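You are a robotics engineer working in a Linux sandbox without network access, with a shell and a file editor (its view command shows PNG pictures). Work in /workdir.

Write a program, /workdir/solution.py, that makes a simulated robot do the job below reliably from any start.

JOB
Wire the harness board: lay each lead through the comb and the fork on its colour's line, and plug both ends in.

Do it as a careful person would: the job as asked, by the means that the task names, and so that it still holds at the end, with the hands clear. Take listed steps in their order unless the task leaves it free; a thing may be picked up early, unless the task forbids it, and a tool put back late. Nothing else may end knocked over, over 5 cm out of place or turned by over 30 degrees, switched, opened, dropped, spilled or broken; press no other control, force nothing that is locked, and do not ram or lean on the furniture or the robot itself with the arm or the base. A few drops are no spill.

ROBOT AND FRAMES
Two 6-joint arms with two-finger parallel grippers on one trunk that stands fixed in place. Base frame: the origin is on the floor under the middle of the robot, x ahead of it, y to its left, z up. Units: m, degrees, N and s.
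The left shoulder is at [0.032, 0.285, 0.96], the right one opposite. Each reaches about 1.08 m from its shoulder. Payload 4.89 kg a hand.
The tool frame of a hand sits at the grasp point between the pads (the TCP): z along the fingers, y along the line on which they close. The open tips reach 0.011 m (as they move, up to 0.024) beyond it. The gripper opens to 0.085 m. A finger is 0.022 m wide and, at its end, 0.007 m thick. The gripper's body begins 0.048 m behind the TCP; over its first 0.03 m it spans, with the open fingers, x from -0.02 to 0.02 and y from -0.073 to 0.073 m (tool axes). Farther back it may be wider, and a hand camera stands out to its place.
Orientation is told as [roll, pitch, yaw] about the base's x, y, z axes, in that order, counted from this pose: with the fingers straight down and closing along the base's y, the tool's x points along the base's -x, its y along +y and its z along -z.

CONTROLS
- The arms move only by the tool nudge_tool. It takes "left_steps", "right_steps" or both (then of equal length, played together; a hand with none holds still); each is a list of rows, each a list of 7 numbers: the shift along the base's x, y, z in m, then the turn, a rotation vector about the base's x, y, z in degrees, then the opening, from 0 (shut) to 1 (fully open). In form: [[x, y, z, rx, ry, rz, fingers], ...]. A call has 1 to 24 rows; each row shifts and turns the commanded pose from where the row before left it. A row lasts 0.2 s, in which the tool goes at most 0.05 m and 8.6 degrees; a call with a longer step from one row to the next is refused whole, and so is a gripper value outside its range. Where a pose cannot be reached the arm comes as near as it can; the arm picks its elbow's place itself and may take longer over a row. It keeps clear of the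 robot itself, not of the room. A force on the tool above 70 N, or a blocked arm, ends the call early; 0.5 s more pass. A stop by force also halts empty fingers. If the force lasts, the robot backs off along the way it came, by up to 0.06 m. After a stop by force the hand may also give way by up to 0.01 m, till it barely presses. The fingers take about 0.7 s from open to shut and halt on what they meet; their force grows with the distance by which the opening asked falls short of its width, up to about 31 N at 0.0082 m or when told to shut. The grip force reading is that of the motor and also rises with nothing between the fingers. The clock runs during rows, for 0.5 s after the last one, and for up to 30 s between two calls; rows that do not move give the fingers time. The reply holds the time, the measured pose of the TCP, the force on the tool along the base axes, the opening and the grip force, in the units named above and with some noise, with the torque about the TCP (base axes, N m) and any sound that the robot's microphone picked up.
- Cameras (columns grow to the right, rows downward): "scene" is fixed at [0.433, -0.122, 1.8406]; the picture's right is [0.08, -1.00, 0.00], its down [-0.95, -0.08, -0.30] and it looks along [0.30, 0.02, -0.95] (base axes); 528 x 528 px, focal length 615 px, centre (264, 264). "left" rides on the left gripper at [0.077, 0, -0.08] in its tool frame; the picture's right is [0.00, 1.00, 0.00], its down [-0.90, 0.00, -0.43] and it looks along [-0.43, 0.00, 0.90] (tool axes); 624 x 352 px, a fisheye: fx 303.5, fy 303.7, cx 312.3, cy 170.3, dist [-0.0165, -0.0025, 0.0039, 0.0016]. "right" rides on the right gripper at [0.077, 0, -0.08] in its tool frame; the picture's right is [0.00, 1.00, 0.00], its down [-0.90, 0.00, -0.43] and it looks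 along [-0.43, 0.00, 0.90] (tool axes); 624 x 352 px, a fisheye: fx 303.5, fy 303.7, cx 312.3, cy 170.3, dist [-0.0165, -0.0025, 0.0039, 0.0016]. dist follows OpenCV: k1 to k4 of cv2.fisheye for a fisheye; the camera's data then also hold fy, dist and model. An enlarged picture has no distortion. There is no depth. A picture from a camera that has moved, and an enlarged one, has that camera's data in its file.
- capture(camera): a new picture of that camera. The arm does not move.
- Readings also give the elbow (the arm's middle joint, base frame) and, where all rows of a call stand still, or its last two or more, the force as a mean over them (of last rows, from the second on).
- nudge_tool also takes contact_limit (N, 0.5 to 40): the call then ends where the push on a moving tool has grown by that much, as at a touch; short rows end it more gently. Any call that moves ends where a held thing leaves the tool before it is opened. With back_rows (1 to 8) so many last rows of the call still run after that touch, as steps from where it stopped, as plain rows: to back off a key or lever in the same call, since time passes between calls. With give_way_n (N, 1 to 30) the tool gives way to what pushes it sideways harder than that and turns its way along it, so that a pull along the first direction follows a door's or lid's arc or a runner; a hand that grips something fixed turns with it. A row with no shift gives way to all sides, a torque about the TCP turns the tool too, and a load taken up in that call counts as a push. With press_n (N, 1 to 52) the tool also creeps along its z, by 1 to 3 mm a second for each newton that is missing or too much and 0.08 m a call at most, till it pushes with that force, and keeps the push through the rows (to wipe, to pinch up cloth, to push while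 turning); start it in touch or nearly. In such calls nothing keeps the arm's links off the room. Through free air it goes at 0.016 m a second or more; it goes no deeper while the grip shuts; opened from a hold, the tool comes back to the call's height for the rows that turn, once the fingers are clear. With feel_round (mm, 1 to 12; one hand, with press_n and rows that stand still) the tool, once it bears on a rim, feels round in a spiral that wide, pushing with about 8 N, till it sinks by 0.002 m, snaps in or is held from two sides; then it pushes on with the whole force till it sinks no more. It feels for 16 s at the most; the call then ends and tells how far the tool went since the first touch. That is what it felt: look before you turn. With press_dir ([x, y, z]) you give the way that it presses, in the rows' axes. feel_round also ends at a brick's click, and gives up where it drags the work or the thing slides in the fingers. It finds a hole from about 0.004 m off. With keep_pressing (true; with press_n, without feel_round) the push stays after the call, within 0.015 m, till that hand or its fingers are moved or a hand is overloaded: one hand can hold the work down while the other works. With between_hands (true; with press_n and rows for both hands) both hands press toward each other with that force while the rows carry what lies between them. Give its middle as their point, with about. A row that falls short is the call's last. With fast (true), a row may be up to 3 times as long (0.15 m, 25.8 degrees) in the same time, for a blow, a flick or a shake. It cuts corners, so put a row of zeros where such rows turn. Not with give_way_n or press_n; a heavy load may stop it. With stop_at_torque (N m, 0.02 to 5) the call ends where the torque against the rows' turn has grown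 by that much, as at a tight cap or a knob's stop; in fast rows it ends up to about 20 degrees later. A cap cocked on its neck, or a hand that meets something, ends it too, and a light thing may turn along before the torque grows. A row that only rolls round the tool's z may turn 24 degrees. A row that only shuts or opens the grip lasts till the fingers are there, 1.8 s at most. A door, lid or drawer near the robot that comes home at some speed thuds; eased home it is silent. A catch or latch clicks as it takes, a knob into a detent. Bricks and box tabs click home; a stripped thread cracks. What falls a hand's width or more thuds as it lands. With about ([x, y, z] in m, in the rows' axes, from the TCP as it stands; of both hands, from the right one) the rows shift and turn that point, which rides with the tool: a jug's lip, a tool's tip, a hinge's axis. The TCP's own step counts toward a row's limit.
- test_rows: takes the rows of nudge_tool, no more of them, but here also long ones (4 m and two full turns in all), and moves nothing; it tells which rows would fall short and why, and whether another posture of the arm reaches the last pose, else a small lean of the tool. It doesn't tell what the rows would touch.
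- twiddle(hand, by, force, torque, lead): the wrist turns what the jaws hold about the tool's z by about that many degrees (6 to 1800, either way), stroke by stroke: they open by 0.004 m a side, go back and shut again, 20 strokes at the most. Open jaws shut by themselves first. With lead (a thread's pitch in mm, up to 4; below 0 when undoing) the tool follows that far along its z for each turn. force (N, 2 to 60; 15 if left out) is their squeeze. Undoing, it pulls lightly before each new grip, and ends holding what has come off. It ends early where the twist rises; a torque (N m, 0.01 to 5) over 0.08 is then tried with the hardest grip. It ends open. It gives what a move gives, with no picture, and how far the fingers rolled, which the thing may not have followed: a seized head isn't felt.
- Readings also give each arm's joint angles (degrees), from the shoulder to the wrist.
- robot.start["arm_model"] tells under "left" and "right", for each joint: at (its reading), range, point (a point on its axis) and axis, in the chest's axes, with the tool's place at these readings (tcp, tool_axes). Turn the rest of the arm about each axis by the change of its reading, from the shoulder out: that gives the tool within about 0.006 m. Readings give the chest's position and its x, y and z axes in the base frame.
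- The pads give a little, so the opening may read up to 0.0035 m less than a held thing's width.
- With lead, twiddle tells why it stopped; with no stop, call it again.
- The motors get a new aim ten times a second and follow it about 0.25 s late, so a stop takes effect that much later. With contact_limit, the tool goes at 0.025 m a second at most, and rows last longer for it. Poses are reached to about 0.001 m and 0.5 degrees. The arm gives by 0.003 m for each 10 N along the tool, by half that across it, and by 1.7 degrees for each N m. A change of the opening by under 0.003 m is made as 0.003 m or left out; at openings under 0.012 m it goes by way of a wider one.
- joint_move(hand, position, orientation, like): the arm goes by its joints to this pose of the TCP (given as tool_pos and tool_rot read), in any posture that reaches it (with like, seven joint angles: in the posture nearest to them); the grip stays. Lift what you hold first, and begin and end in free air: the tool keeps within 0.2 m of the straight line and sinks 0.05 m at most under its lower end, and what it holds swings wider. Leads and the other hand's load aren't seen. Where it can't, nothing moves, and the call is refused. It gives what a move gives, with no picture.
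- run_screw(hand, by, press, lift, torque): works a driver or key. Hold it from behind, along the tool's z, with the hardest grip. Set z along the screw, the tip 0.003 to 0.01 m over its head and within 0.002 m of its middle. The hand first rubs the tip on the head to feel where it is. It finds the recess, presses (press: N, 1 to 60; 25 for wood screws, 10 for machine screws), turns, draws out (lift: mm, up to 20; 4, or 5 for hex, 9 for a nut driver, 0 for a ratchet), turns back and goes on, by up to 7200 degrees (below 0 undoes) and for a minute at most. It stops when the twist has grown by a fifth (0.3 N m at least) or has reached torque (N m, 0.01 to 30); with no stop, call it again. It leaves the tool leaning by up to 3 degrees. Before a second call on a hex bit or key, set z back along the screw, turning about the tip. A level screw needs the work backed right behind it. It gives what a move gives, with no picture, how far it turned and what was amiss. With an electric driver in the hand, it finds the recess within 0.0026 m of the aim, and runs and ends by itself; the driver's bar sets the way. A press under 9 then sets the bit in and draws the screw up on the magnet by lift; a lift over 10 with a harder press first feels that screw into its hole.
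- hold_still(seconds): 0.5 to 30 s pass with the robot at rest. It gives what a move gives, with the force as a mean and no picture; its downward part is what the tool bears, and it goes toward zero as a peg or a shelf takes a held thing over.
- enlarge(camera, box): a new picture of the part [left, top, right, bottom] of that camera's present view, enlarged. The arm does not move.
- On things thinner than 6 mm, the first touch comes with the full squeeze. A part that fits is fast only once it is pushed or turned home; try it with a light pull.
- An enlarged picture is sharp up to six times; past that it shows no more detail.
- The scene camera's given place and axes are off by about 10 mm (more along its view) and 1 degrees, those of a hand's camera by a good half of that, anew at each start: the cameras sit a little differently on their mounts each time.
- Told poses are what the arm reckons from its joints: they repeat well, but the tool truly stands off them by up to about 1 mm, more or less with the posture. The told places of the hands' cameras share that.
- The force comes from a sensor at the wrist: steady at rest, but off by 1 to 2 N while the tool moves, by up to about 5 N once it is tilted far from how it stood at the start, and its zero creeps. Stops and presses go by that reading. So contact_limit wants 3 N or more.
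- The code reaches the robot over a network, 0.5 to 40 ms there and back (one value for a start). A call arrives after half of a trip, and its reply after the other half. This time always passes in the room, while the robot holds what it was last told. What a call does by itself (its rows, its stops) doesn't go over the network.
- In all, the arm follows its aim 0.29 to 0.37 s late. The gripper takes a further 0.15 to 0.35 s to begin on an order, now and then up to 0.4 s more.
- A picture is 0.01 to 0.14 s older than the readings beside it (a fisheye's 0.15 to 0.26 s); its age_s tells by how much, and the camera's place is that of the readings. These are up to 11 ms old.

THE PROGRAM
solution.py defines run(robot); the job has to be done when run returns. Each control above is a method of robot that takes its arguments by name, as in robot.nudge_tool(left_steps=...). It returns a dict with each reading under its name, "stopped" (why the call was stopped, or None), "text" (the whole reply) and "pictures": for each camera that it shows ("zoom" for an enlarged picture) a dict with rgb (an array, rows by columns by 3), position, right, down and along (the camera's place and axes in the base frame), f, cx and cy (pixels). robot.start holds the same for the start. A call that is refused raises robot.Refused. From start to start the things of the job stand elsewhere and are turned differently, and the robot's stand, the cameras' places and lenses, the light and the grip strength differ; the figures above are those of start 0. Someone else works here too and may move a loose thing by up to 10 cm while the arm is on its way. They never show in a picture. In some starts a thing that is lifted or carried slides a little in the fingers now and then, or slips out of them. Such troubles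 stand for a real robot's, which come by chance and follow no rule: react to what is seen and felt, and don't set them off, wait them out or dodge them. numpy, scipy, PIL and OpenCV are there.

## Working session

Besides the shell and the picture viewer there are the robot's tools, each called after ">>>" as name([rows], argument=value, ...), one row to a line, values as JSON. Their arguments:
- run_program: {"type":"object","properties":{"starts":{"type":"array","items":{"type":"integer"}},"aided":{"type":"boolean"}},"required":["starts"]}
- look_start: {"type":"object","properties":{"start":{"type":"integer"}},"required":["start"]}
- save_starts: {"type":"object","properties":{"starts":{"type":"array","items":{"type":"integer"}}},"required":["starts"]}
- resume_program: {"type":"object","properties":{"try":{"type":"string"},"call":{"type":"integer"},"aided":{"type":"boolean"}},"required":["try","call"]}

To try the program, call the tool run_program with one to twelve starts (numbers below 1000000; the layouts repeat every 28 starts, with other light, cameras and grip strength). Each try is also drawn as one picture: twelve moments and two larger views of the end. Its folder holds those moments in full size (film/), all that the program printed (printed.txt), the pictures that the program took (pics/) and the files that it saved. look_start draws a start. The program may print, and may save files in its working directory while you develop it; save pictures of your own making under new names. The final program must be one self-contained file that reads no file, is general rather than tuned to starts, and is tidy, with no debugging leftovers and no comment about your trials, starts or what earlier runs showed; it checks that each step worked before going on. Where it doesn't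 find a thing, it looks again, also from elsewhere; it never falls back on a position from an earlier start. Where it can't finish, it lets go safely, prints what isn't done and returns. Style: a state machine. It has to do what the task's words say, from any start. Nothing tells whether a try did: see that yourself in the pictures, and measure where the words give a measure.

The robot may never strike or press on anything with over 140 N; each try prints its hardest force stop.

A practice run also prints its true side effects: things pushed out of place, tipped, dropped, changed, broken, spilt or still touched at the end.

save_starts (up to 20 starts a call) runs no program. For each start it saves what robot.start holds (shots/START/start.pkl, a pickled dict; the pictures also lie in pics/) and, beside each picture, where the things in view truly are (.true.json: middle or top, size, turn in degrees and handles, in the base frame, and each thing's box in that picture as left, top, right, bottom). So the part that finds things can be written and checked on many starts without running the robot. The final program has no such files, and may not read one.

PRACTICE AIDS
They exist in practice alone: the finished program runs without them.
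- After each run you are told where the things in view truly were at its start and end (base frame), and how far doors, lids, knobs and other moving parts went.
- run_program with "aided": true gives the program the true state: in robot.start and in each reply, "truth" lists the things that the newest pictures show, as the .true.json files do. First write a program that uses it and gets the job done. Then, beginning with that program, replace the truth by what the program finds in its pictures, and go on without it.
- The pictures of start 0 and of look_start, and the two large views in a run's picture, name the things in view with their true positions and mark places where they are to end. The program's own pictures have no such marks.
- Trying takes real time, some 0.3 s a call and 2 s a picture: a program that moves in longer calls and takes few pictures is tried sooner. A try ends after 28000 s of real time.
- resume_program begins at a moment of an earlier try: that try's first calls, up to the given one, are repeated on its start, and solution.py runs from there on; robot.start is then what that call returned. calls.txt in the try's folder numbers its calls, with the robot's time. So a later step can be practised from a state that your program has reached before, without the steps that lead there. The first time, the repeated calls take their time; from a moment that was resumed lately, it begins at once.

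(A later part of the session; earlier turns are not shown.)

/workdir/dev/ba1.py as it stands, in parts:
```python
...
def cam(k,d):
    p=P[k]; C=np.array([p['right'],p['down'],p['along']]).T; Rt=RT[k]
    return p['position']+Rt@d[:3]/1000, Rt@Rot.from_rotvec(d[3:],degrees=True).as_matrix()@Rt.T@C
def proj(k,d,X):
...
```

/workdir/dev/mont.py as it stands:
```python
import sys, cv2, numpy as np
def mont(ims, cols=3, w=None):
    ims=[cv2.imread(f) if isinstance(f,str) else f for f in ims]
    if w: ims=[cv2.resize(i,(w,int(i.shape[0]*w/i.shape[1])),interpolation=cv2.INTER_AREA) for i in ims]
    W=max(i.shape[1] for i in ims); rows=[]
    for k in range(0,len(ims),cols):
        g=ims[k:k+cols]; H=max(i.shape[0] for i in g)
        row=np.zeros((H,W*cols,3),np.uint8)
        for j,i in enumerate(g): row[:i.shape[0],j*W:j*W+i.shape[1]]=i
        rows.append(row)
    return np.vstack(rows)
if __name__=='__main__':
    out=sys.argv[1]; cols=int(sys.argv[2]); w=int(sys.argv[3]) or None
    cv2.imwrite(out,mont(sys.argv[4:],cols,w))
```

View /workdir/view/a.png

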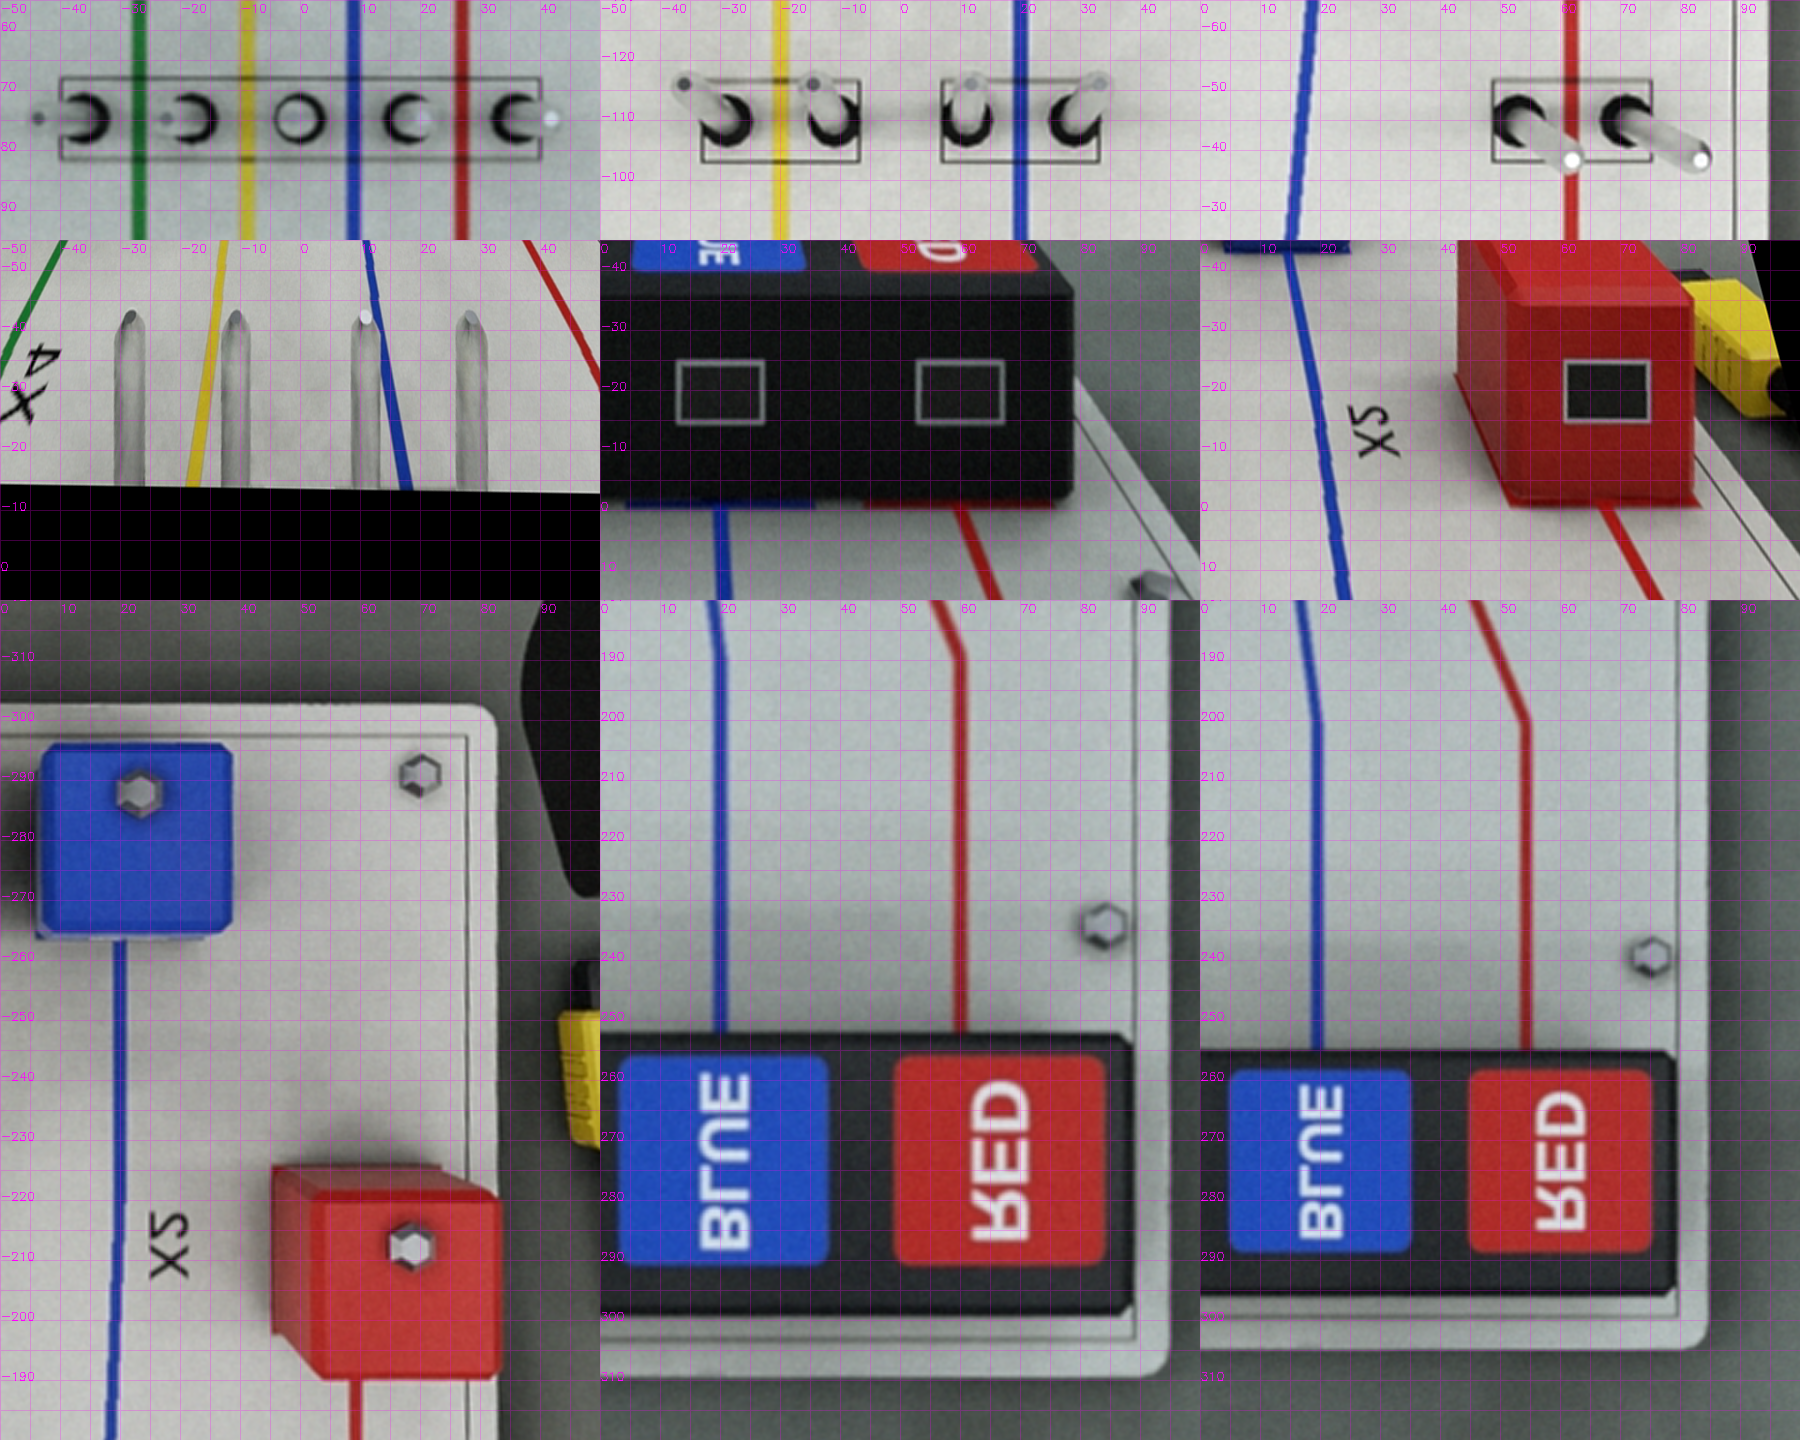

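View /workdir/view/b.png

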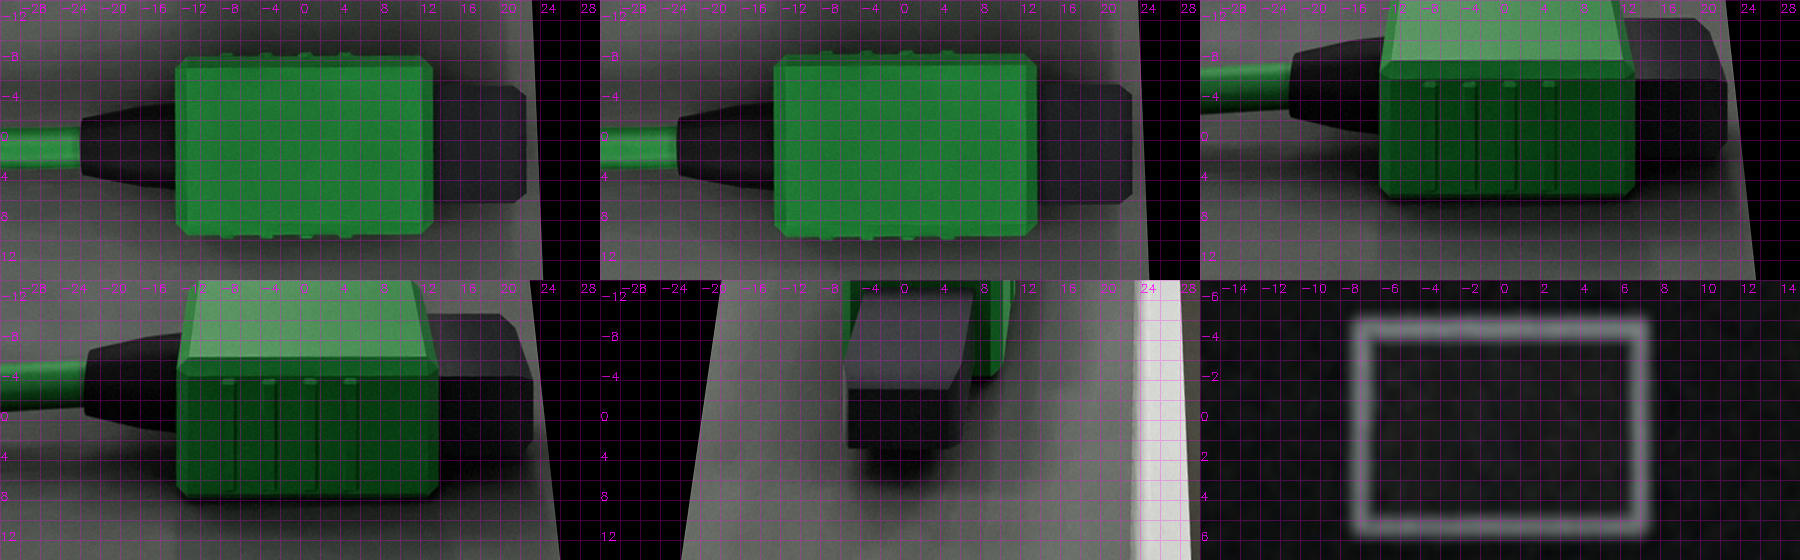

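```bash
mkdir -p /workdir/src; cd /workdir; cat > src/a_geometry.py <<'EOF'
"""Wires the harness board with two arms.

The board is found with the scene camera and then serves as the target on which
all three cameras are calibrated.  Each lead is taken by both plugs, plugged into
the junction, laid through the comb and its fork, and plugged into its holder.

Board frame: origin in the middle of the board's top face, y along the board
toward the junction, x across it toward the red line, z up.
Plug frame: origin in the middle of the body, y toward the nose, z through the
wide faces.  Lengths are in metres and angles in degrees.
"""
import itertools
import math
import time

import cv2
import numpy as np
from scipy import ndimage
from scipy.optimize import least_squares
from scipy.spatial import ConvexHull
from scipy.spatial.transform import Rotation

MM = 0.001
EX, EY, EZ = np.eye(3)


# --------------------------------------------------------------------------
# Geometry
# --------------------------------------------------------------------------

def turn(vector):
    """Rotation matrix of a rotation vector in degrees."""
    return Rotation.from_rotvec(vector, degrees=True).as_matrix()


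def turn_vector(matrix):
    return Rotation.from_matrix(matrix).as_rotvec(degrees=True)


def unit(vector):
    return vector / np.maximum(np.linalg.norm(vector, axis=-1, keepdims=True), 1e-12)


def length(vector):
    return float(np.linalg.norm(vector))


def bearing(vector):
    return math.degrees(math.atan2(vector[1], vector[0]))


def wrap(angle):
    return (angle + 180.0) % 360.0 - 180.0


def mm(*values):
    return np.array(values, float) * MM


class Pose:
    """A rigid transform: place p and axes R (as columns)."""

    def __init__(self, p=(0.0, 0.0, 0.0), R=np.eye(3)):
        self.p, self.R = np.array(p, float), np.array(R, float)

    @staticmethod
    def of(six):
        return Pose(six[:3], turn(six[3:]))

    def six(self):
        return np.r_[self.p, turn_vector(self.R)]

    def __matmul__(self, other):
        return Pose(self(other.p), self.R @ other.R)

    def __call__(self, points):
        return np.asarray(points) @ self.R.T + self.p

    def inv(self):
        return Pose(-self.p @ self.R, self.R.T)

    def shifted(self, shift):
        return Pose(self.p + shift, self.R)


def spread(metres, degrees):
    """Standard deviations of a small rigid motion."""
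    return np.r_[np.broadcast_to(metres, 3), np.broadcast_to(degrees, 3)].astype(float)


def robust_fit(residuals, start, sigma, scale):
    """Gauss-Newton with Cauchy weights and a zero-mean Gaussian prior."""
    x = np.array(start, float)
    steps = np.diag(sigma * 1e-3)
    for _ in range(5):
        r = residuals(x)
        J = np.column_stack([(residuals(x + step) - r) / 1e-3 for step in steps])
        weight = 1.0 / (scale ** 2 + r ** 2)
        x -= sigma * np.linalg.solve(J.T @ (J * weight[:, None]) + np.eye(len(x)),
                                     J.T @ (weight * r) + x / sigma)
    return x


def box_corners(low, high):
    return np.array(list(itertools.product(*zip(low, high))))


# --------------------------------------------------------------------------
# Dimensions of the board and of a lead
# --------------------------------------------------------------------------

BOARD_HALF = mm(95, 309.3)
TABLE_Z = -12 * MM
JUNCTION_BOX = (mm(-79, 254, 0), mm(79, 296, 38))
PORT_Z = 20 * MM
COMB_Y = 74.7 * MM
SLOT_PITCH = 18 * MM
PIN_HEIGHT = 42 * MM
PIN_RADIUS = 2.5 * MM
BODY_HALF = mm(9, 13, 7)
BODY_CHAMFER = 1.2 * MM
NOSE_LENGTH = 10 * MM
PLUG_HALF_LENGTH = 23 * MM
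CORD_RADIUS = 2 * MM


class Line:
    """One colour's way over the board: port, comb slot, fork, holder."""

    def __init__(self, name, channel, xs, ys, cord_length):
        port_x, slot_x, fork_x, holder_x = mm(*xs)
        fork_y, bend_y, holder_y = mm(*ys)
        self.name, self.channel, self.cord_length = name, channel, cord_length
        self.comb = np.array([slot_x, COMB_Y, 0.0])
        self.fork = np.array([fork_x, fork_y, 0.0])
        self.mouth = {"junction": Pose([port_x, JUNCTION_BOX[0][1], PORT_Z]),
                      "holder": Pose([holder_x, holder_y, PORT_Z], turn(180 * EZ))}
        self.label = np.array([port_x, 273.4 * MM, JUNCTION_BOX[1][2]])
        self.holder_box = (np.array([holder_x, holder_y, 0.0]) + mm(-16, -32, 0),
                           np.array([holder_x, holder_y, 0.0]) + mm(16, 0, 36))
        self.holder = np.mean(self.holder_box, axis=0)
        self.printed = np.array([(x, y, 0.0) for x, y in (
            (port_x, JUNCTION_BOX[0][1]), (port_x, 189.4 * MM), (slot_x, COMB_Y + 35 * MM),
            (slot_x, COMB_Y - 30 * MM), (fork_x, fork_y + 30 * MM), (fork_x, fork_y - 30 * MM),
            (holder_x, bend_y), (holder_x, holder_y))])

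    def seat(self, end):
        """Pose of a plug that is home at this end."""
        return self.mouth[end] @ Pose(-BODY_HALF[1] * EY)


LINES = [Line("red", 0, (60, 27, 62, 68), (-45.0, -140, -189.9), 0.443),
         Line("blue", 1, (20, 9, 20, 23), (-109.6, -215, -264.3), 0.518),
         Line("yellow", 2, (-20, -9, -20, -23), (-109.6, -215, -264.3), 0.518),
         Line("green", 3, (-60, -27, -62, -68), (-45.0, -140, -189.9), 0.443)]
LIGHT, DARK = 4, 5
PINS = np.unique(np.round([slot + side * SLOT_PITCH / 2 * EX for line in LINES
                           for slot in (line.comb, line.fork) for side in (-1, 1)], 6), axis=0)
BLOCKS = [JUNCTION_BOX] + [line.holder_box for line in LINES]


def along_polyline(corners, spacing, margin=0.0):
    """Evenly spaced points on a polyline, away from its corners, and their tangents."""
    points, tangents = [], []
    for a, b in zip(corners[:-1], corners[1:]):
        span = length(b - a)
        for s in np.linspace(margin, span - margin, max(2, round(span / spacing))):
            points.append(a + unit(b - a) * s)
            tangents.append(unit(b - a))
    return np.array(points), np.array(tangents)


def rectangle(middle, u, v):
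    return np.array([middle + a * u + b * v for a, b in ((-1, -1), (1, -1), (1, 1), (-1, 1), (-1, -1))])


class Marks:
    """Sample points of one printed stripe or edge of the board."""

    def __init__(self, corners, spacing, margin, channel, width, facing=EZ):
        self.points, self.tangents = along_polyline(corners, spacing, margin)
        self.channel, self.width, self.facing = channel, width, facing


def board_marks():
    marks = [Marks(rectangle(np.zeros(3), 89 * MM * EX, 303.25 * MM * EY), 12 * MM, 8 * MM, DARK, 0.5 * MM)]
    for line in LINES:
        marks.append(Marks(line.printed, 7 * MM, 7 * MM, line.channel, 2.4 * MM))
        marks.append(Marks(rectangle(line.label, 15.15 * MM * EX, 15.15 * MM * EY),
                           5 * MM, 5 * MM, line.channel, None))
        for mouth in line.mouth.values():
            marks.append(Marks(rectangle(mouth.p, 7 * MM * EX, 5 * MM * EZ), 2 * MM, 1.5 * MM,
                               LIGHT, 0.8 * MM, -mouth.R[:, 1]))
    return marks


MARKS = board_marks()
BODY_CORNERS = np.array([sign * (BODY_HALF - BODY_CHAMFER * (1 - axis))
                         for sign in box_corners([-1] * 3, [1] * 3) for axis in np.eye(3)])
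EOF
cat > src/b_vision.py <<'EOF'


# --------------------------------------------------------------------------
# Pictures
# --------------------------------------------------------------------------

def told_camera(picture):
    axes = np.column_stack([picture["right"], picture["down"], picture["along"]])
    return Pose(picture["position"], Rotation.from_matrix(axes).as_matrix())


def project(picture, local):
    """Pixels of points given in the camera's own axes (pinhole or fisheye)."""
    x, y, z = np.moveaxis(local, -1, 0)
    if picture.get("model") == "fisheye":
        radius = np.maximum(np.hypot(x, y), 1e-9)
        angle = np.arctan2(radius, z)
        gain = angle * np.polyval([*picture["dist"][::-1], 1.0], angle ** 2) / radius
    else:
        gain = 1.0 / np.maximum(z, 1e-3)
    return np.stack([picture["f"] * x * gain + picture["cx"],
                     picture.get("fy", picture["f"]) * y * gain + picture["cy"]], axis=-1) - 0.5


def sample(image, pixels):
    return cv2.remap(image, pixels[..., 0].astype(np.float32), pixels[..., 1].astype(np.float32),
                     cv2.INTER_LINEAR, borderMode=cv2.BORDER_REPLICATE)


def colour_channels(rgb):
    """How red, blue, yellow, green, light and dark each pixel is."""
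    r, g, b = np.moveaxis(rgb.astype(np.float32), -1, 0)
    light = (r + g + b) / 3
    return np.stack([r - np.maximum(g, b), b - np.maximum(r, g), np.minimum(r, g) - b,
                     g - np.maximum(r, b), light, 255 - light])


def colour_masks(rgb):
    """For each of the four colours, the pixels that plainly have it."""
    chroma = colour_channels(rgb)[:4]
    return (chroma > 0.27 * rgb.max(axis=-1) + 6) & (chroma >= chroma.max(axis=0))


def disc(radius):
    size = 2 * max(1, round(radius)) + 1
    return cv2.getStructuringElement(cv2.MORPH_ELLIPSE, (size, size))


def morph(mask, operation, radius):
    return cv2.morphologyEx(mask.astype(np.uint8), operation, disc(radius)) > 0


class View:
    """A picture with its camera's pose in the board frame."""

    def __init__(self, picture, camera):
        self.picture, self.camera = picture, camera
        self.rgb = np.ascontiguousarray(picture["rgb"])
        self.channels = colour_channels(self.rgb)
        self.masks = colour_masks(self.rgb)

    def pixels(self, points, camera=None):
        return project(self.picture, (camera or self.camera).inv()(points))

    def shows(self, pixels, margin=2):
        rows, columns = self.rgb.shape[:2]
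        return np.all((pixels > margin) & (pixels < np.array([columns, rows]) - 1 - margin), axis=-1)

    def scale(self, points):
        """Pixels per metre at these points."""
        return self.picture["f"] / np.linalg.norm(points - self.camera.p, axis=-1)

    def on_plane(self, pixel, z):
        """The point at height z that a pixel of a pinhole picture looks at."""
        offset = (np.asarray(pixel) + 0.5 - (self.picture["cx"], self.picture["cy"])) / self.picture["f"]
        ray = self.camera.R @ np.r_[offset, 1.0]
        return self.camera.p + ray * (z - self.camera.p[2]) / ray[2]

    def blobs(self, channel, radius):
        """Middles and areas of the patches of a colour that hold a disc of this radius."""
        mask = morph(morph(self.masks[channel], cv2.MORPH_CLOSE, radius * 0.4), cv2.MORPH_OPEN, radius)
        _, _, stats, middles = cv2.connectedComponentsWithStats(mask.astype(np.uint8))
        return list(zip(middles[1:], stats[1:, cv2.CC_STAT_AREA]))

    def profiles(self, channel, pixels, normals, offsets):
        return sample(self.channels[channel], pixels[:, None] + offsets[None, :, None] * normals[:, None])


def stripe_offsets(profiles, offsets, contrast):
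    """Middle of the single stripe in each profile, and whether there is one."""
    base = np.maximum(profiles[:, 0], profiles[:, -1])[:, None]
    rise = profiles.max(axis=1, keepdims=True) - base
    weight = np.clip(profiles - base - 0.4 * rise, 0, None)
    single = (np.diff((weight > 0).astype(int), axis=1) == 1).sum(axis=1) == 1
    return weight @ offsets / np.maximum(weight.sum(axis=1), 1e-6), single & (rise[:, 0] > contrast)


def edge_offsets(profiles, offsets, contrast):
    """Where a colour ends for the last time in each profile, and whether it does."""
    profiles = np.maximum(profiles, 0)
    count, size = profiles.shape
    rows = np.arange(count)
    near = max(2, round(3.0 / (offsets[1] - offsets[0])))
    inside = profiles > np.maximum(0.3 * profiles.max(axis=1, keepdims=True), 0.6 * contrast)
    last = size - 1 - np.argmax(inside[:, ::-1], axis=1)
    window = np.clip(last[:, None] + np.arange(-near, near + 1), 0, size - 1)
    fall = np.clip(-np.diff(profiles[rows[:, None], window], axis=1), 0, None)
    weight = np.clip(fall - 0.3 * fall.max(axis=1, keepdims=True), 0, None)
    middles = (offsets[window[:, 1:]] + offsets[window[:, :-1]]) / 2
    found = inside.any(axis=1) & (last < size - 2) & (fall.sum(axis=1) > 0.6 * contrast)
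    return (weight * middles).sum(axis=1) / np.maximum(weight.sum(axis=1), 1e-6), found


def match_marks(view, reach):
    """The board's marks as found within reach of where the view expects them."""
    matches = []
    for marks in MARKS:
        if marks.channel >= LIGHT and reach > 2.5 * MM:
            continue
        pixels = view.pixels(marks.points)
        keep = view.shows(pixels, 6) & (unit(view.camera.p - marks.points) @ marks.facing > 0.4)
        if not keep.any():
            continue
        points, pixels = marks.points[keep], pixels[keep]
        tangents = unit(view.pixels(points + MM * marks.tangents[keep]) - pixels)
        normals = np.column_stack([-tangents[:, 1], tangents[:, 0]])
        half = (reach + (marks.width or 0) * 0.8) * view.scale(points).mean() + 2
        offsets = np.arange(-half, half, 0.5)
        profiles = view.profiles(marks.channel, pixels, normals, offsets)
        if marks.width:
            shift, found = stripe_offsets(profiles, offsets, 25 if marks.channel < LIGHT else 12)
        else:
            shift, found = edge_offsets(profiles, offsets, 40)
        matches.append(np.c_[points, pixels + normals * shift[:, None], normals][found])
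    return np.concatenate(matches) if matches else np.zeros((0, 7))


def align_view(view, reaches, sigma):
    """Moves the view's camera until the board's marks fit; gives the number that do."""
    start, x, good = view.camera, np.zeros(6), 0
    for reach in reaches:
        found = match_marks(view, reach)
        if len(found) < 12:
            view.camera = start
            return 0
        points, pixels, normals = found[:, :3], found[:, 3:5], found[:, 5:]

        def residuals(six):
            return ((view.pixels(points, start @ Pose.of(six)) - pixels) * normals).sum(axis=1)

        x = robust_fit(residuals, x, sigma, max(0.4, 0.2 * reach * view.scale(points).mean()))
        view.camera = start @ Pose.of(x)
        good = int((np.abs(residuals(x)) < 0.7).sum())
    return good


def block_blobs(view, distance):
    """For each colour, the pixels that may be the middle of its label or holder."""
    scale = view.picture["f"] / distance
    return [[middle for middle, area in view.blobs(line.channel, 7 * MM * scale)
             if (15 * MM * scale) ** 2 < area < (65 * MM * scale) ** 2] for line in LINES]


def pair_blocks(view, blobs, within):
    """Pairs the labels and holders with the nearest blobs of their colour."""
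    pairs = []
    for line, middles in zip(LINES, blobs):
        for point in (line.label, line.holder):
            misses = [length(middle - view.pixels(point)) / view.scale(point) for middle in middles]
            if misses and min(misses) < within:
                pairs.append((point, middles[int(np.argmin(misses))]))
    return pairs


def align_to_blocks(view, pairs, sigma):
    start = view.camera
    points, pixels = map(np.array, zip(*pairs))
    x = np.zeros(6)
    for scale in (20 * MM, 4 * MM):
        x = robust_fit(lambda six: (view.pixels(points, start @ Pose.of(six)) - pixels).ravel(),
                       x, sigma, scale * view.scale(points).mean())
    view.camera = start @ Pose.of(x)


def find_board(picture):
    """The level board's pose in the base frame from a scene picture, or None."""
    told = told_camera(picture)
    view = View(picture, told)
    blobs = block_blobs(view, 1.15)
    best_pairs, best_board = [], None
    for line in LINES:
        model = line.label - line.holder
        for label, holder in itertools.permutations(blobs[line.channel], 2):
            a, b = (View.on_plane(view, pixel, told.p[2] - 1.0) for pixel in (label, holder))
            drop = length(model[:2]) / length(a - b)
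            if not 0.5 < drop < 1.8:
                continue
            R = turn((bearing(a - b) - bearing(model)) * EZ)
            board = Pose(told.p + (a - told.p) * drop - R @ line.label, R)
            view.camera = board.inv() @ told
            pairs = pair_blocks(view, blobs, 25 * MM)
            view.camera = told
            if len(pairs) > len(best_pairs):
                best_pairs, best_board = pairs, board
    if len(best_pairs) < 6:
        return None
    points, pixels = map(np.array, zip(*best_pairs))
    x = robust_fit(lambda six: (view.pixels((best_board @ Pose.of(six))(points)) - pixels).ravel(),
                   np.zeros(6), spread(0.05, (0.001, 0.001, 5)), 2.0)
    return best_board @ Pose.of(x)


def acquire(view, distance):
    """Aligns a view whose camera pose is only roughly known; gives the number of marks that fit."""
    pairs = pair_blocks(view, block_blobs(view, distance), 70 * MM)
    if len(pairs) < 3:
        return 0
    sigma = spread(0.03, 1.5)
    align_to_blocks(view, pairs, sigma)
    return align_view(view, mm(7, 5, 3, 2, 1.2, 0.8), sigma)
EOF
cat > dev/lib.py <<'EOF'
import glob
for _f in sorted(glob.glob('/workdir/src/*.py')): exec(compile(open(_f).read(),_f,'exec'))
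import sys, pickle, json
sys.path.insert(0,'/workdir/dev')
from mont import mont
np.set_printoptions(precision=2,suppress=True,linewidth=200)
EOF
cat > dev/t1.py <<'EOF'
from lib import *
B={}
for i in range(28):
    d=pickle.load(open(f'/workdir/shots/{i}/start.pkl','rb')); p=d['pictures']['scene']; t=time.time()
    b=find_board(p)
    if b is None: print(i,None); continue
    v=View(p,b.inv()@told_camera(p)); n=acquire(v,1.15)
    tr=[x for x in json.load(open(f'/workdir/shots/{i}/pics/000_scene.true.json'))['things'] if x['name']=='lead plug']
    q=np.array([v.on_plane([(x['box'][0]+x['box'][2])/2-.5,(x['box'][1]+x['box'][3])/2-.5],-0.005) for x in tr]); w=np.array([x['centre'] for x in tr])
    s=least_squares(lambda x:(Pose([x[0],x[1],.752],turn(x[2]*EZ))(q)-w)[:,:2].ravel(),[.78,0,0]); B[i]=s.x
    bb=Pose([*s.x[:2],.752],turn(s.x[2]*EZ)); loc=bb.inv()(w)
    print(i,b.six()*[1e3,1e3,1e3,1,1,1],n,round(time.time()-t,2),'true',s.x*[1e3,1e3,1],round(np.abs(s.fun).max()*1e3,1),'gap',np.round((abs(loc[:,0])-.104)*1000))
pickle.dump(B,open('/workdir/dev/boards.pkl','wb'))
EOF
cd dev; python3 t1.py
```

```text
0 [780.7  -62.74 755.01  -0.     0.    -0.66] 407 0.19 true [778.16 -49.97  -0.03] 1.0 gap [ 45.  55. 159. 106. 108.  17.  30.  44.]
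1 [781.98 -53.6  744.72  -0.     0.     0.69] 334 0.09 true [778.24 -49.37  -0.04] 2.3 gap [ 68.  62.  22. 102.  36.  33.  36.  26.]
2 [778.26 -15.69 745.91   0.     0.     0.44] 425 0.14 true [778.22 -49.33  -0.16] 1.8 gap [ 60.  61. 137.  98.  93.   4.   6.   1.]
3 None
4 [802.3   15.72 729.87  -0.    -0.     0.51] 359 0.12 true [778.21  -0.18   0.04] 1.1 gap [138.  72. 106.  35.  35.  11.  21.  43.]
5 [765.7  -50.49 735.61  -0.     0.     0.44] 193 0.09 true [777.93 -49.16  -0.06] 2.8 gap [ 60.  62.  98. 146.  -4.  36.  21.  23.]
6 [822.53   9.98 758.86  -0.     0.     0.16] 373 0.13 true [828.25  -0.18   0.11] 2.0 gap [ 61.  60. 115.  61.   9.  21.   7.  18.]
7 [1546.37 -197.91  353.75    0.     -0.      5.28] 72 0.12 true [1357.64 -195.72    4.39] 101.7 gap [230. 280. 211. 279. 263. 304. 515. 575.]
8 [765.11 -52.18 748.55   0.     0.    -0.13] 399 0.13 true [778.25 -50.19  -0.12] 2.0 gap [ 60.  61. 115. 137.   3.   5.   5.  29.]
9 [833.27 -45.46 743.72   0.     0.    -0.25] 311 0.13 true [828.14 -50.12   0.06] 0.8 gap [ 61.  61. 151. 111.   7.  42.  49.  44.]
10 [834.17  -1.76 730.26  -0.     0.    -0.86] 219 0.14 true [828.06   1.1   -0.07] 1.1 gap [ 51. 147.  91. 115.   5.  35.  19.  28.]
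11 [1472.92  194.22  399.5    -0.     -0.      6.21] 62 0.14 true [1342.01  105.62    7.66] 93.6 gap [270. 328. 229. 277. 327. 398. 564. 629.]
12 [1443.66  -30.55  423.8    -0.     -0.    -11.81] 73 0.17 true [1363.12   38.89   -5.6 ] 105.9 gap [329. 282. 297. 242. 363. 335. 647. 569.]
13 [755.35 -16.67 766.99  -0.     0.     0.62] 392 0.16 true [777.8   -0.08   0.  ] 2.9 gap [ 61.  61. -22. 121.   1.  17.   8.  -0.]
14 [780.12 -20.32 763.24  -0.    -0.     0.06] 251 0.16 true [778.08   1.29  -0.01] 1.4 gap [61. 61. 71. 82. 35.  3. 44. 31.]
15 [1506.16  135.54  372.69   -0.     -0.      9.88] 47 0.11 true [1379.1    74.26   10.31] 132.8 gap [287. 372. 238. 367. 332. 476. 576. 631.]
16 [789.03   5.13 774.79  -0.    -0.     0.24] 329 0.16 true [777.8    0.15  -0.08] 0.8 gap [46. -8. 96. 83. 18. 15. 34. 17.]
17 [1487.12  -16.91  361.29   -0.     -0.      0.35] 84 0.15 true [1365.18 -101.06    1.12] 147.1 gap [310. 319. 369. 340. 359. 340. 616. 605.]
18 [1448.97  -28.39  365.61   -0.     -0.      6.63] 61 0.14 true [1386.25  -70.33    8.41] 116.6 gap [305. 378. 246. 326. 355. 445. 563. 659.]
19 [782.88 -49.84 756.82  -0.     0.    -0.1 ] 443 0.11 true [777.92 -49.97   0.  ] 1.1 gap [ 76.  61. 122. 110.  66.  24.   6.   8.]
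20 [771.04 101.64 750.23  -0.     0.     0.14] 358 0.16 true [778.13 100.64  -0.03] 2.0 gap [ 61.  61. 100. 109.  -0.  24.   7.  46.]
21 [1536.86 -133.36  408.77    0.     -0.      1.1 ] 75 0.14 true [1347.37 -169.63    3.05] 88.4 gap [195. 298. 337. 255. 300. 356. 571. 618.]
22 [740.05  -9.18 765.05  -0.     0.     1.16] 521 0.17 true [777.85  -0.13  -0.03] 1.3 gap [ 79.  60.  43. 183.   8. 100.   0.   8.]
23 [1443.26  -29.48  343.21   -0.     -0.     12.23] 56 0.13 true [1359.83  -55.72   14.46] 125.9 gap [246. 351. 191. 322. 264. 405. 520. 640.]
24 [816.57 -28.83 751.55  -0.     0.    -1.28] 269 0.15 true [827.88 -49.34  -0.06] 0.9 gap [ 61.  61. 143. 112.  23.  28.  17.  22.]
25 [827.55 -21.71 750.72   0.     0.     0.44] 393 0.14 true [827.9  -50.22   0.03] 0.9 gap [ 10.  64. 102.  -3.  58.  34.   9.   7.]
26 [1509.36   93.2   436.93    0.     -0.      2.12] 81 0.14 true [1360.38  105.16    3.08] 79.5 gap [207. 335. 277. 187. 328. 369. 610. 609.]
27 [1415.04   30.9   396.19   -0.     -0.     -3.5 ] 83 0.16 true [1320.65   43.74   -1.2 ] 130.7 gap [278. 268. 232. 209. 334. 281. 549. 580.]
```

```bash
cd /workdir; python3 - <<'EOF'
s=open('src/b_vision.py').read()
old=s[s.index('def find_board'):s.index('def acquire')]
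new='''def find_board(picture):
    """The level board's pose in the base frame from a scene picture, or None.

    The wiring chart shows the same pattern smaller, which makes it seem to lie
    far below; of all the patterns that fit, the highest is the board.
    """
    told = told_camera(picture)
    view = View(picture, told)
    blobs = block_blobs(view, 1.15)
    fits = []
    for line in LINES:
        model = line.label - line.holder
        for label, holder in itertools.permutations(blobs[line.channel], 2):
            view.camera = told
            a, b = (view.on_plane(pixel, told.p[2] - 1.0) for pixel in (label, holder))
            R = turn((bearing(a - b) - bearing(model)) * EZ)
            board = Pose(told.p + (a - told.p) * length(model[:2]) / length(a - b) - R @ line.label, R)
            if BENCH_HEIGHTS[0] < board.p[2] < BENCH_HEIGHTS[1]:
                view.camera = board.inv() @ told
                fits.append((pair_blocks(view, blobs, 25 * MM), board))
    fits = [fit for fit in fits if len(fit[0]) >= 6]
    if not fits:
        return None
    top = max(board.p[2] for _, board in fits)
    pairs, board = max((fit for fit in fits if fit[1].p[2] > top - 0.1), key=lambda fit: len(fit[0]))
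    points, pixels = map(np.array, zip(*pairs))
    view.camera = told
    x = robust_fit(lambda six: (view.pixels((board @ Pose.of(six))(points)) - pixels).ravel(),
                   np.zeros(6), spread(0.05, (0.001, 0.001, 5)), 2.0)
    return board @ Pose.of(x)


'''
s=s.replace(old,new)
s+='''

def solve_mounts(board, shots):
    """The board's pose and each hand camera's error on its mount.

    A shot is (hand, told camera pose in the base frame, true one in the board frame).
    """
    hands = sorted({hand for hand, _, _ in shots})

    def unpack(x):
        return (board @ Pose.of(np.r_[x[:3], 0, 0, x[3]]),
                {hand: Pose.of(x[4 + 6 * i:10 + 6 * i]) for i, hand in enumerate(hands)})

    def residuals(x):
        moved, mounts = unpack(x)
        return np.concatenate([((moved @ true).inv() @ told @ mounts[hand]).six() / spread(0.4 * MM, 0.08)
                               for hand, told, true in shots])

    sigma = np.r_[0.03, 0.03, 0.03, 2.0, np.tile(spread((0.008, 0.008, 0.016), 0.7), len(hands))]
    x = np.zeros(len(sigma))
    for scale in (1.0, 0.1):
        x = robust_fit(lambda x: residuals(x) * scale / 3, x, sigma, 3.0 * scale ** 0 if False else 1.0) if False else x
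    fit = least_squares(lambda u: np.r_[residuals(u * sigma), u], x)
    return (*unpack(fit.x * sigma), float(np.abs(residuals(fit.x * sigma)).max()))


# --------------------------------------------------------------------------
# Plugs
# --------------------------------------------------------------------------

NOSE_CORNERS = box_corners(mm(-7, 12, -5), mm(7, 24, 5))
BOOT_CORNERS = box_corners(mm(-5.5, -26, -5.5), mm(5.5, -12, 5.5))


def within_hull(corners, pixels):
    planes = ConvexHull(corners).equations
    return np.all(pixels @ planes[:, :2].T + planes[:, 2] < 0, axis=1)


def body_outline(view, plug):
    """Points of the body's silhouette (plug frame), their pixels and outward normals."""
    corners = view.pixels(plug(BODY_CORNERS))
    ring = ConvexHull(corners).vertices
    spacing = max(3.0, 0.6 * MM * view.scale(plug.p))
    points, normals = [], []
    for i, j in zip(ring, np.roll(ring, -1)):
        edge = corners[j] - corners[i]
        count = round(length(edge) / spacing)
        for share in (np.arange(count) + 0.5) / max(count, 1):
            points.append(BODY_CORNERS[i] + share * (BODY_CORNERS[j] - BODY_CORNERS[i]))
            normals.append(unit(np.array([edge[1], -edge[0]])))
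    points, normals = np.array(points), np.array(normals)
    pixels = view.pixels(plug(points))
    keep = view.shows(pixels, 4)
    toward_nose = unit(plug.inv()(view.camera.p))[1]
    for part, facing in ((NOSE_CORNERS, toward_nose), (BOOT_CORNERS, -toward_nose)):
        if facing > 0.1:
            keep &= ~within_hull(view.pixels(plug(part)), pixels)
    return points[keep], pixels[keep], normals[keep]


def fit_plug(view, channel, start, sigma, reaches):
    """The plug's pose fitted to its coloured silhouette, and the share of the outline that fits."""
    x, share = np.zeros(6), 0.0
    scale = view.scale(start.p)
    for reach in reaches:
        points, pixels, normals = body_outline(view, start @ Pose.of(x))
        if len(points) < 12:
            return start, 0.0
        offsets = np.arange(-reach * scale - 3, reach * scale + 3, 0.5)
        shift, found = edge_offsets(view.profiles(channel, pixels, normals, offsets), offsets, 18)
        if found.sum() < 12:
            return start, 0.0
        edge = pixels + normals * shift[:, None]

        def residuals(six):
            return ((view.pixels((start @ Pose.of(six))(points)) - edge) * normals).sum(axis=1)[found]

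        x = robust_fit(residuals, x, sigma, max(0.8, 0.2 * reach * scale))
        share = float((np.abs(residuals(x)) < max(1.0, 0.3 * MM * scale)).sum() / len(points))
    return start @ Pose.of(x), share


def ground_z(points):
    """Height of the board or the table under these points."""
    return np.where(np.all(np.abs(points[..., :2]) < BOARD_HALF, axis=-1), 0.0, TABLE_Z)


class Plan:
    """A view redrawn as seen from above, at a height over the board and the table."""

    def __init__(self, view, low, high, height, cell=MM):
        self.low, self.cell = np.array(low[:2]), cell
        x, y = np.meshgrid(np.arange(low[0], high[0], cell), np.arange(low[1], high[1], cell), indexing="ij")
        self.points = np.dstack([x, y, np.zeros_like(x)])
        self.points[..., 2] = ground_z(self.points) + height
        pixels = view.pixels(self.points)
        blocked = np.zeros(view.rgb.shape[:2], np.uint8)
        for low, high in BLOCKS:
            corners = box_corners(low - 1.5 * MM, high + 1.5 * MM)
            if view.camera.inv()(corners)[:, 2].min() > 0.01:
                cv2.fillConvexPoly(blocked, cv2.convexHull(np.round(view.pixels(corners)).astype(np.int32)), 255)
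        self.seen = view.shows(pixels) & (sample(blocked, pixels) == 0)
        self.rgb = sample(view.rgb, pixels)
        self.masks = colour_masks(self.rgb) & self.seen
        self.light = self.rgb.max(axis=-1).astype(np.float32)

    def at(self, image, points):
        return sample(image.astype(np.float32), (np.asarray(points)[..., 1::-1] - self.low[::-1]) / self.cell)

    def plugs(self, channel):
        """(score, pose) of every patch of this colour with a dark nose and boot, best first."""
        solid = morph(self.masks[channel], cv2.MORPH_OPEN, 5 * MM / self.cell)
        count, labels = cv2.connectedComponents(solid.astype(np.uint8))
        angles = np.radians(np.arange(0, 360, 3))
        ahead = np.column_stack([np.cos(angles), np.sin(angles), 0 * angles])[:, None]
        aside = np.cross(ahead, EZ)
        colourless = ~self.masks.any(axis=0)
        found = []
        for label in range(1, count):
            patch = self.points[labels == label]
            if not 150 < len(patch) * (self.cell / MM) ** 2 < 1300:
                continue
            middle = patch.mean(axis=0)

            def mean(image, ys, xs):
                x, y = np.array(list(itertools.product(xs, ys))).T[..., None] * MM
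                return self.at(image, middle + x * aside + y * ahead).mean(axis=1)

            around = np.median(mean(self.light, [36, 42], [0]))
            dark = np.clip(1.6 - 2 * self.light / around, 0, 1) * colourless * self.seen + 0.3 * ~self.seen
            score = (mean(dark, [16, 18, 20], [-3, 0, 3]) + mean(dark, [-16, -18, -20], [-1, 1])
                     + mean(self.masks[channel], [-26, -28, -30], [-1, 0, 1])
                     - mean(self.masks[channel], [18, 22, 26], [-1, 0, 1]))
            best = int(np.argmax(ndimage.gaussian_filter1d(score, 1.5, mode="wrap")))
            if score[best] > 0.9:
                found.append((float(score[best]), Pose(middle, turn((math.degrees(angles[best]) - 90) * EZ))))
        return sorted(found, key=lambda entry: -entry[0])
'''
s=s.replace('''    for scale in (1.0, 0.1):
        x = robust_fit(lambda x: residuals(x) * scale / 3, x, sigma, 3.0 * scale ** 0 if False else 1.0) if False else x
''','')
open('src/b_vision.py','w').write(s)
s=open('src/a_geometry.py').read()
s=s.replace("BOARD_HALF = mm(95, 309.3)\n","BENCH_HEIGHTS = (0.55, 0.95)\nBOARD_HALF = mm(95, 309.3)\n")
open('src/a_geometry.py','w').write(s)
EOF
cat > dev/t1.py <<'EOF'
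from lib import *
B={}
for i in range(28):
    d=pickle.load(open(f'/workdir/shots/{i}/start.pkl','rb')); p=d['pictures']['scene']; t=time.time()
    b=find_board(p)
    if b is None: print(i,None); continue
    v=View(p,b.inv()@told_camera(p)); n=acquire(v,1.15)
    tr=[x for x in json.load(open(f'/workdir/shots/{i}/pics/000_scene.true.json'))['things'] if x['name']=='lead plug']
    q=np.array([v.on_plane([(x['box'][0]+x['box'][2])/2-.5,(x['box'][1]+x['box'][3])/2-.5],-0.005) for x in tr]); w=np.array([x['centre'] for x in tr])
    s=least_squares(lambda x:(Pose([x[0],x[1],.752],turn(x[2]*EZ))(q)-w)[:,:2].ravel(),[.78,0,0]); B[i]=s.x
    bb=Pose([*s.x[:2],.752],turn(s.x[2]*EZ)); loc=bb.inv()(w)
    pl=Plan(v,(-.25,-.6),(.42,.6),.007); out=''
    for c in range(4):
        f=pl.plugs(c)
        for sc,q in f:
            j=np.argmin(np.linalg.norm(loc-q.p,axis=1)); out+=' %s:%.1f/%.0f/%.0f'%('RBYG'[c],sc,1e3*length((loc[j]-q.p)[:2]),wrap(bearing(q.R[:,1])-90-tr[j]['yaw']))
    print(i,n,round(time.time()-t,2),np.round(s.x*[1e3,1e3,1]),'gap',np.round((abs(loc[:,0])-.104)*1000)[[4,5,6,7]],out)
pickle.dump(B,open('/workdir/dev/boards.pkl','wb'))
EOF
cd dev; python3 t1.py
```

```text
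0 407 0.35 [778. -50.  -0.] gap [108.  17.  30.  44.]  R:2.8/1/-2 R:2.5/1/1 B:2.7/0/-1 B:2.4/1/-1 Y:2.9/0/0 Y:2.4/1/-1 G:2.8/0/2 G:2.7/1/-1 G:1.0/203/-85
1 334 0.25 [778. -49.  -0.] gap [36. 33. 36. 26.]  R:2.5/1/0 R:2.5/1/3 B:2.4/1/1 B:2.1/1/1 Y:2.5/1/-3 Y:2.4/2/3 Y:1.0/201/-89 G:2.5/0/-1 G:2.3/1/2
2 425 0.25 [778. -49.  -0.] gap [93.  4.  6.  1.]  R:2.6/1/0 R:2.6/1/0 B:2.7/1/1 B:2.6/1/1 Y:2.8/2/2 Y:2.6/1/0 Y:1.0/252/-84 G:2.9/1/0 G:2.7/1/0
3 None
4 359 0.24 [778.  -0.   0.] gap [35. 11. 21. 43.]  R:2.4/1/2 R:2.3/0/-1 B:2.3/1/1 B:2.1/0/1 Y:2.6/0/-1 Y:2.4/1/-1 G:2.7/1/0 G:2.6/1/3
5 193 0.22 [778. -49.  -0.] gap [-4. 36. 21. 23.]  R:2.3/1/0 R:2.0/1/0 B:2.3/1/-1 B:2.0/0/1 B:1.0/175/-91 Y:2.0/0/-1 Y:1.7/1/2 G:2.7/1/0 G:2.1/2/3
6 373 0.25 [828.  -0.   0.] gap [ 9. 21.  7. 18.]  R:2.5/2/0 R:2.5/2/0 B:2.5/2/1 B:2.5/2/0 Y:2.7/2/2 Y:2.5/2/2 G:3.0/1/1 G:2.9/2/-2
7 414 0.24 [828. -50.   0.] gap [23. 26. 16. 38.]  R:2.5/0/0 R:2.4/0/0 B:2.6/1/0 B:2.5/0/0 Y:2.7/1/3 Y:2.5/1/-3 G:2.9/1/0 G:2.9/1/0 G:1.0/262/-84
8 399 0.25 [778. -50.  -0.] gap [ 3.  5.  5. 29.]  R:2.4/1/0 R:2.2/1/0 B:2.7/1/1 B:2.6/2/1 Y:2.8/2/-3 Y:2.5/3/3 G:3.0/2/0 G:2.8/1/0 G:1.1/216/100
9 311 0.24 [828. -50.   0.] gap [ 7. 42. 49. 44.]  R:2.2/1/0 R:2.1/0/0 B:2.5/0/1 B:2.2/1/1 Y:2.0/0/0 Y:1.9/0/0 G:2.8/0/-1 G:2.8/0/-1
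10 219 0.25 [828.   1.  -0.] gap [ 5. 35. 19. 28.]  R:2.3/1/1 R:1.9/1/-1 B:2.2/1/1 B:1.9/1/2 Y:2.0/0/0 Y:1.9/0/-3 G:2.8/2/-2 G:2.8/1/1 G:1.1/241/-77
11 374 0.23 [778.  -0.   0.] gap [ 2.  5. 27. 28.]  R:2.5/1/-1 R:2.5/1/2 B:2.8/1/0 B:2.6/1/0 Y:2.9/1/3 Y:2.5/3/-3 G:2.8/1/0 G:2.7/3/-9 G:1.0/225/87
12 238 0.26 [778. -48.  -0.] gap [27.  0. 39.  9.]  R:1.9/1/0 R:1.7/2/3 B:2.4/0/0 B:2.3/3/0 Y:2.1/2/0 Y:2.0/4/3 Y:1.2/40/-162 Y:1.0/260/-96 Y:1.0/43/159 G:2.7/1/3 G:2.6/3/0
13 392 0.26 [778.  -0.   0.] gap [ 1. 17.  8. -0.]  R:2.4/2/0 R:2.3/1/0 B:2.8/1/-1 B:2.6/3/1 Y:2.9/1/-2 Y:2.6/2/1 G:2.9/2/-4 G:2.0/2/41 G:1.1/252/105
14 251 0.27 [778.   1.  -0.] gap [35.  3. 44. 31.]  R:2.1/1/0 R:1.8/1/0 B:2.6/1/-1 B:2.3/1/2 B:1.0/356/-78 Y:2.0/3/6 Y:1.8/1/-3 Y:1.3/207/29 Y:1.0/264/72 Y:1.0/30/-162 G:2.6/0/2 G:2.5/1/2 G:1.0/227/-94
15 None
16 329 0.25 [778.   0.  -0.] gap [18. 15. 34. 17.]  R:2.4/1/2 R:2.2/1/-1 B:2.4/1/1 B:2.4/1/1 Y:2.6/1/3 Y:2.3/1/-3 G:2.8/1/-2 G:2.7/1/1 G:1.0/312/86
17 400 0.24 [778.   1.  -0.] gap [10. 40. 34. 14.]  R:2.7/1/0 R:2.6/1/0 B:2.7/0/1 B:2.5/1/1 Y:2.8/1/1 Y:2.7/2/-3 Y:1.3/267/-60 G:2.8/2/-2 G:1.6/1/-5 G:1.0/246/-90
18 277 0.24 [ 777. -100.    0.] gap [12.  4.  3. 28.]  R:2.3/1/0 R:2.2/1/0 B:2.7/0/3 B:2.6/1/0 Y:2.0/1/1 Y:1.8/2/1 Y:1.5/30/-158 Y:1.4/30/157 G:2.7/0/0 G:2.3/2/6 G:1.0/190/87
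19 443 0.24 [778. -50.   0.] gap [66. 24.  6.  8.]  R:2.3/2/0 R:1.8/2/0 B:2.0/2/1 B:1.5/3/-2 Y:2.2/2/1 Y:1.3/3/-1 G:2.9/3/0 G:2.7/4/0 G:1.0/211/88
20 358 0.27 [778. 101.  -0.] gap [-0. 24.  7. 46.]  R:2.6/1/0 R:2.5/1/0 B:2.6/1/-1 B:2.6/0/-1 Y:2.6/1/1 Y:2.6/1/1 Y:1.1/207/80 G:2.8/2/-1 G:2.6/1/2
21 306 0.23 [778.   1.   0.] gap [35.  9. 22. 43.]  R:2.3/1/2 R:2.2/1/0 B:2.4/0/2 B:2.2/1/1 Y:2.4/0/2 Y:2.1/0/-3 G:2.9/2/0 G:2.8/1/0
22 521 0.27 [778.  -0.  -0.] gap [  8. 100.   0.   8.]  R:2.5/2/2 R:2.5/3/-1 B:2.6/1/0 B:2.3/3/0 Y:2.7/1/-1 Y:2.5/2/-2 G:2.9/3/1 G:2.6/4/3
23 364 0.24 [778.   0.   0.] gap [30. 29. 42. 41.]  R:2.6/2/1 R:2.3/1/1 B:2.6/2/2 B:2.5/1/-1 Y:2.4/1/3 Y:2.2/1/0 G:2.9/0/0 G:2.8/1/0
24 269 0.26 [828. -49.  -0.] gap [23. 28. 17. 22.]  R:2.4/1/0 R:2.1/1/0 B:2.5/1/0 B:2.4/2/3 Y:1.9/1/0 Y:1.9/1/0 G:2.8/2/1 G:2.7/1/1 G:1.0/179/87
25 393 0.25 [828. -50.   0.] gap [58. 34.  9.  7.]  R:2.6/2/2 R:2.6/0/1 B:2.6/1/1 B:2.4/0/1 Y:2.5/1/2 Y:2.2/1/0 G:2.8/2/3 G:2.8/0/0
26 323 0.25 [778. 100.  -0.] gap [33. 23. 37.  9.]  R:2.3/0/1 R:2.1/1/2 B:2.5/0/0 B:2.2/1/3 Y:2.1/1/-2 Y:1.4/1/1 Y:1.4/40/163 G:2.6/1/0 G:2.5/1/0
27 310 0.26 [778.  -1.   0.] gap [ 4. 46.  0. 42.]  R:2.3/0/0 R:2.0/1/0 B:2.6/2/-1 B:2.4/1/-1 Y:2.5/1/-1 Y:2.4/1/-4 G:2.8/1/2 G:2.7/1/-1
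```

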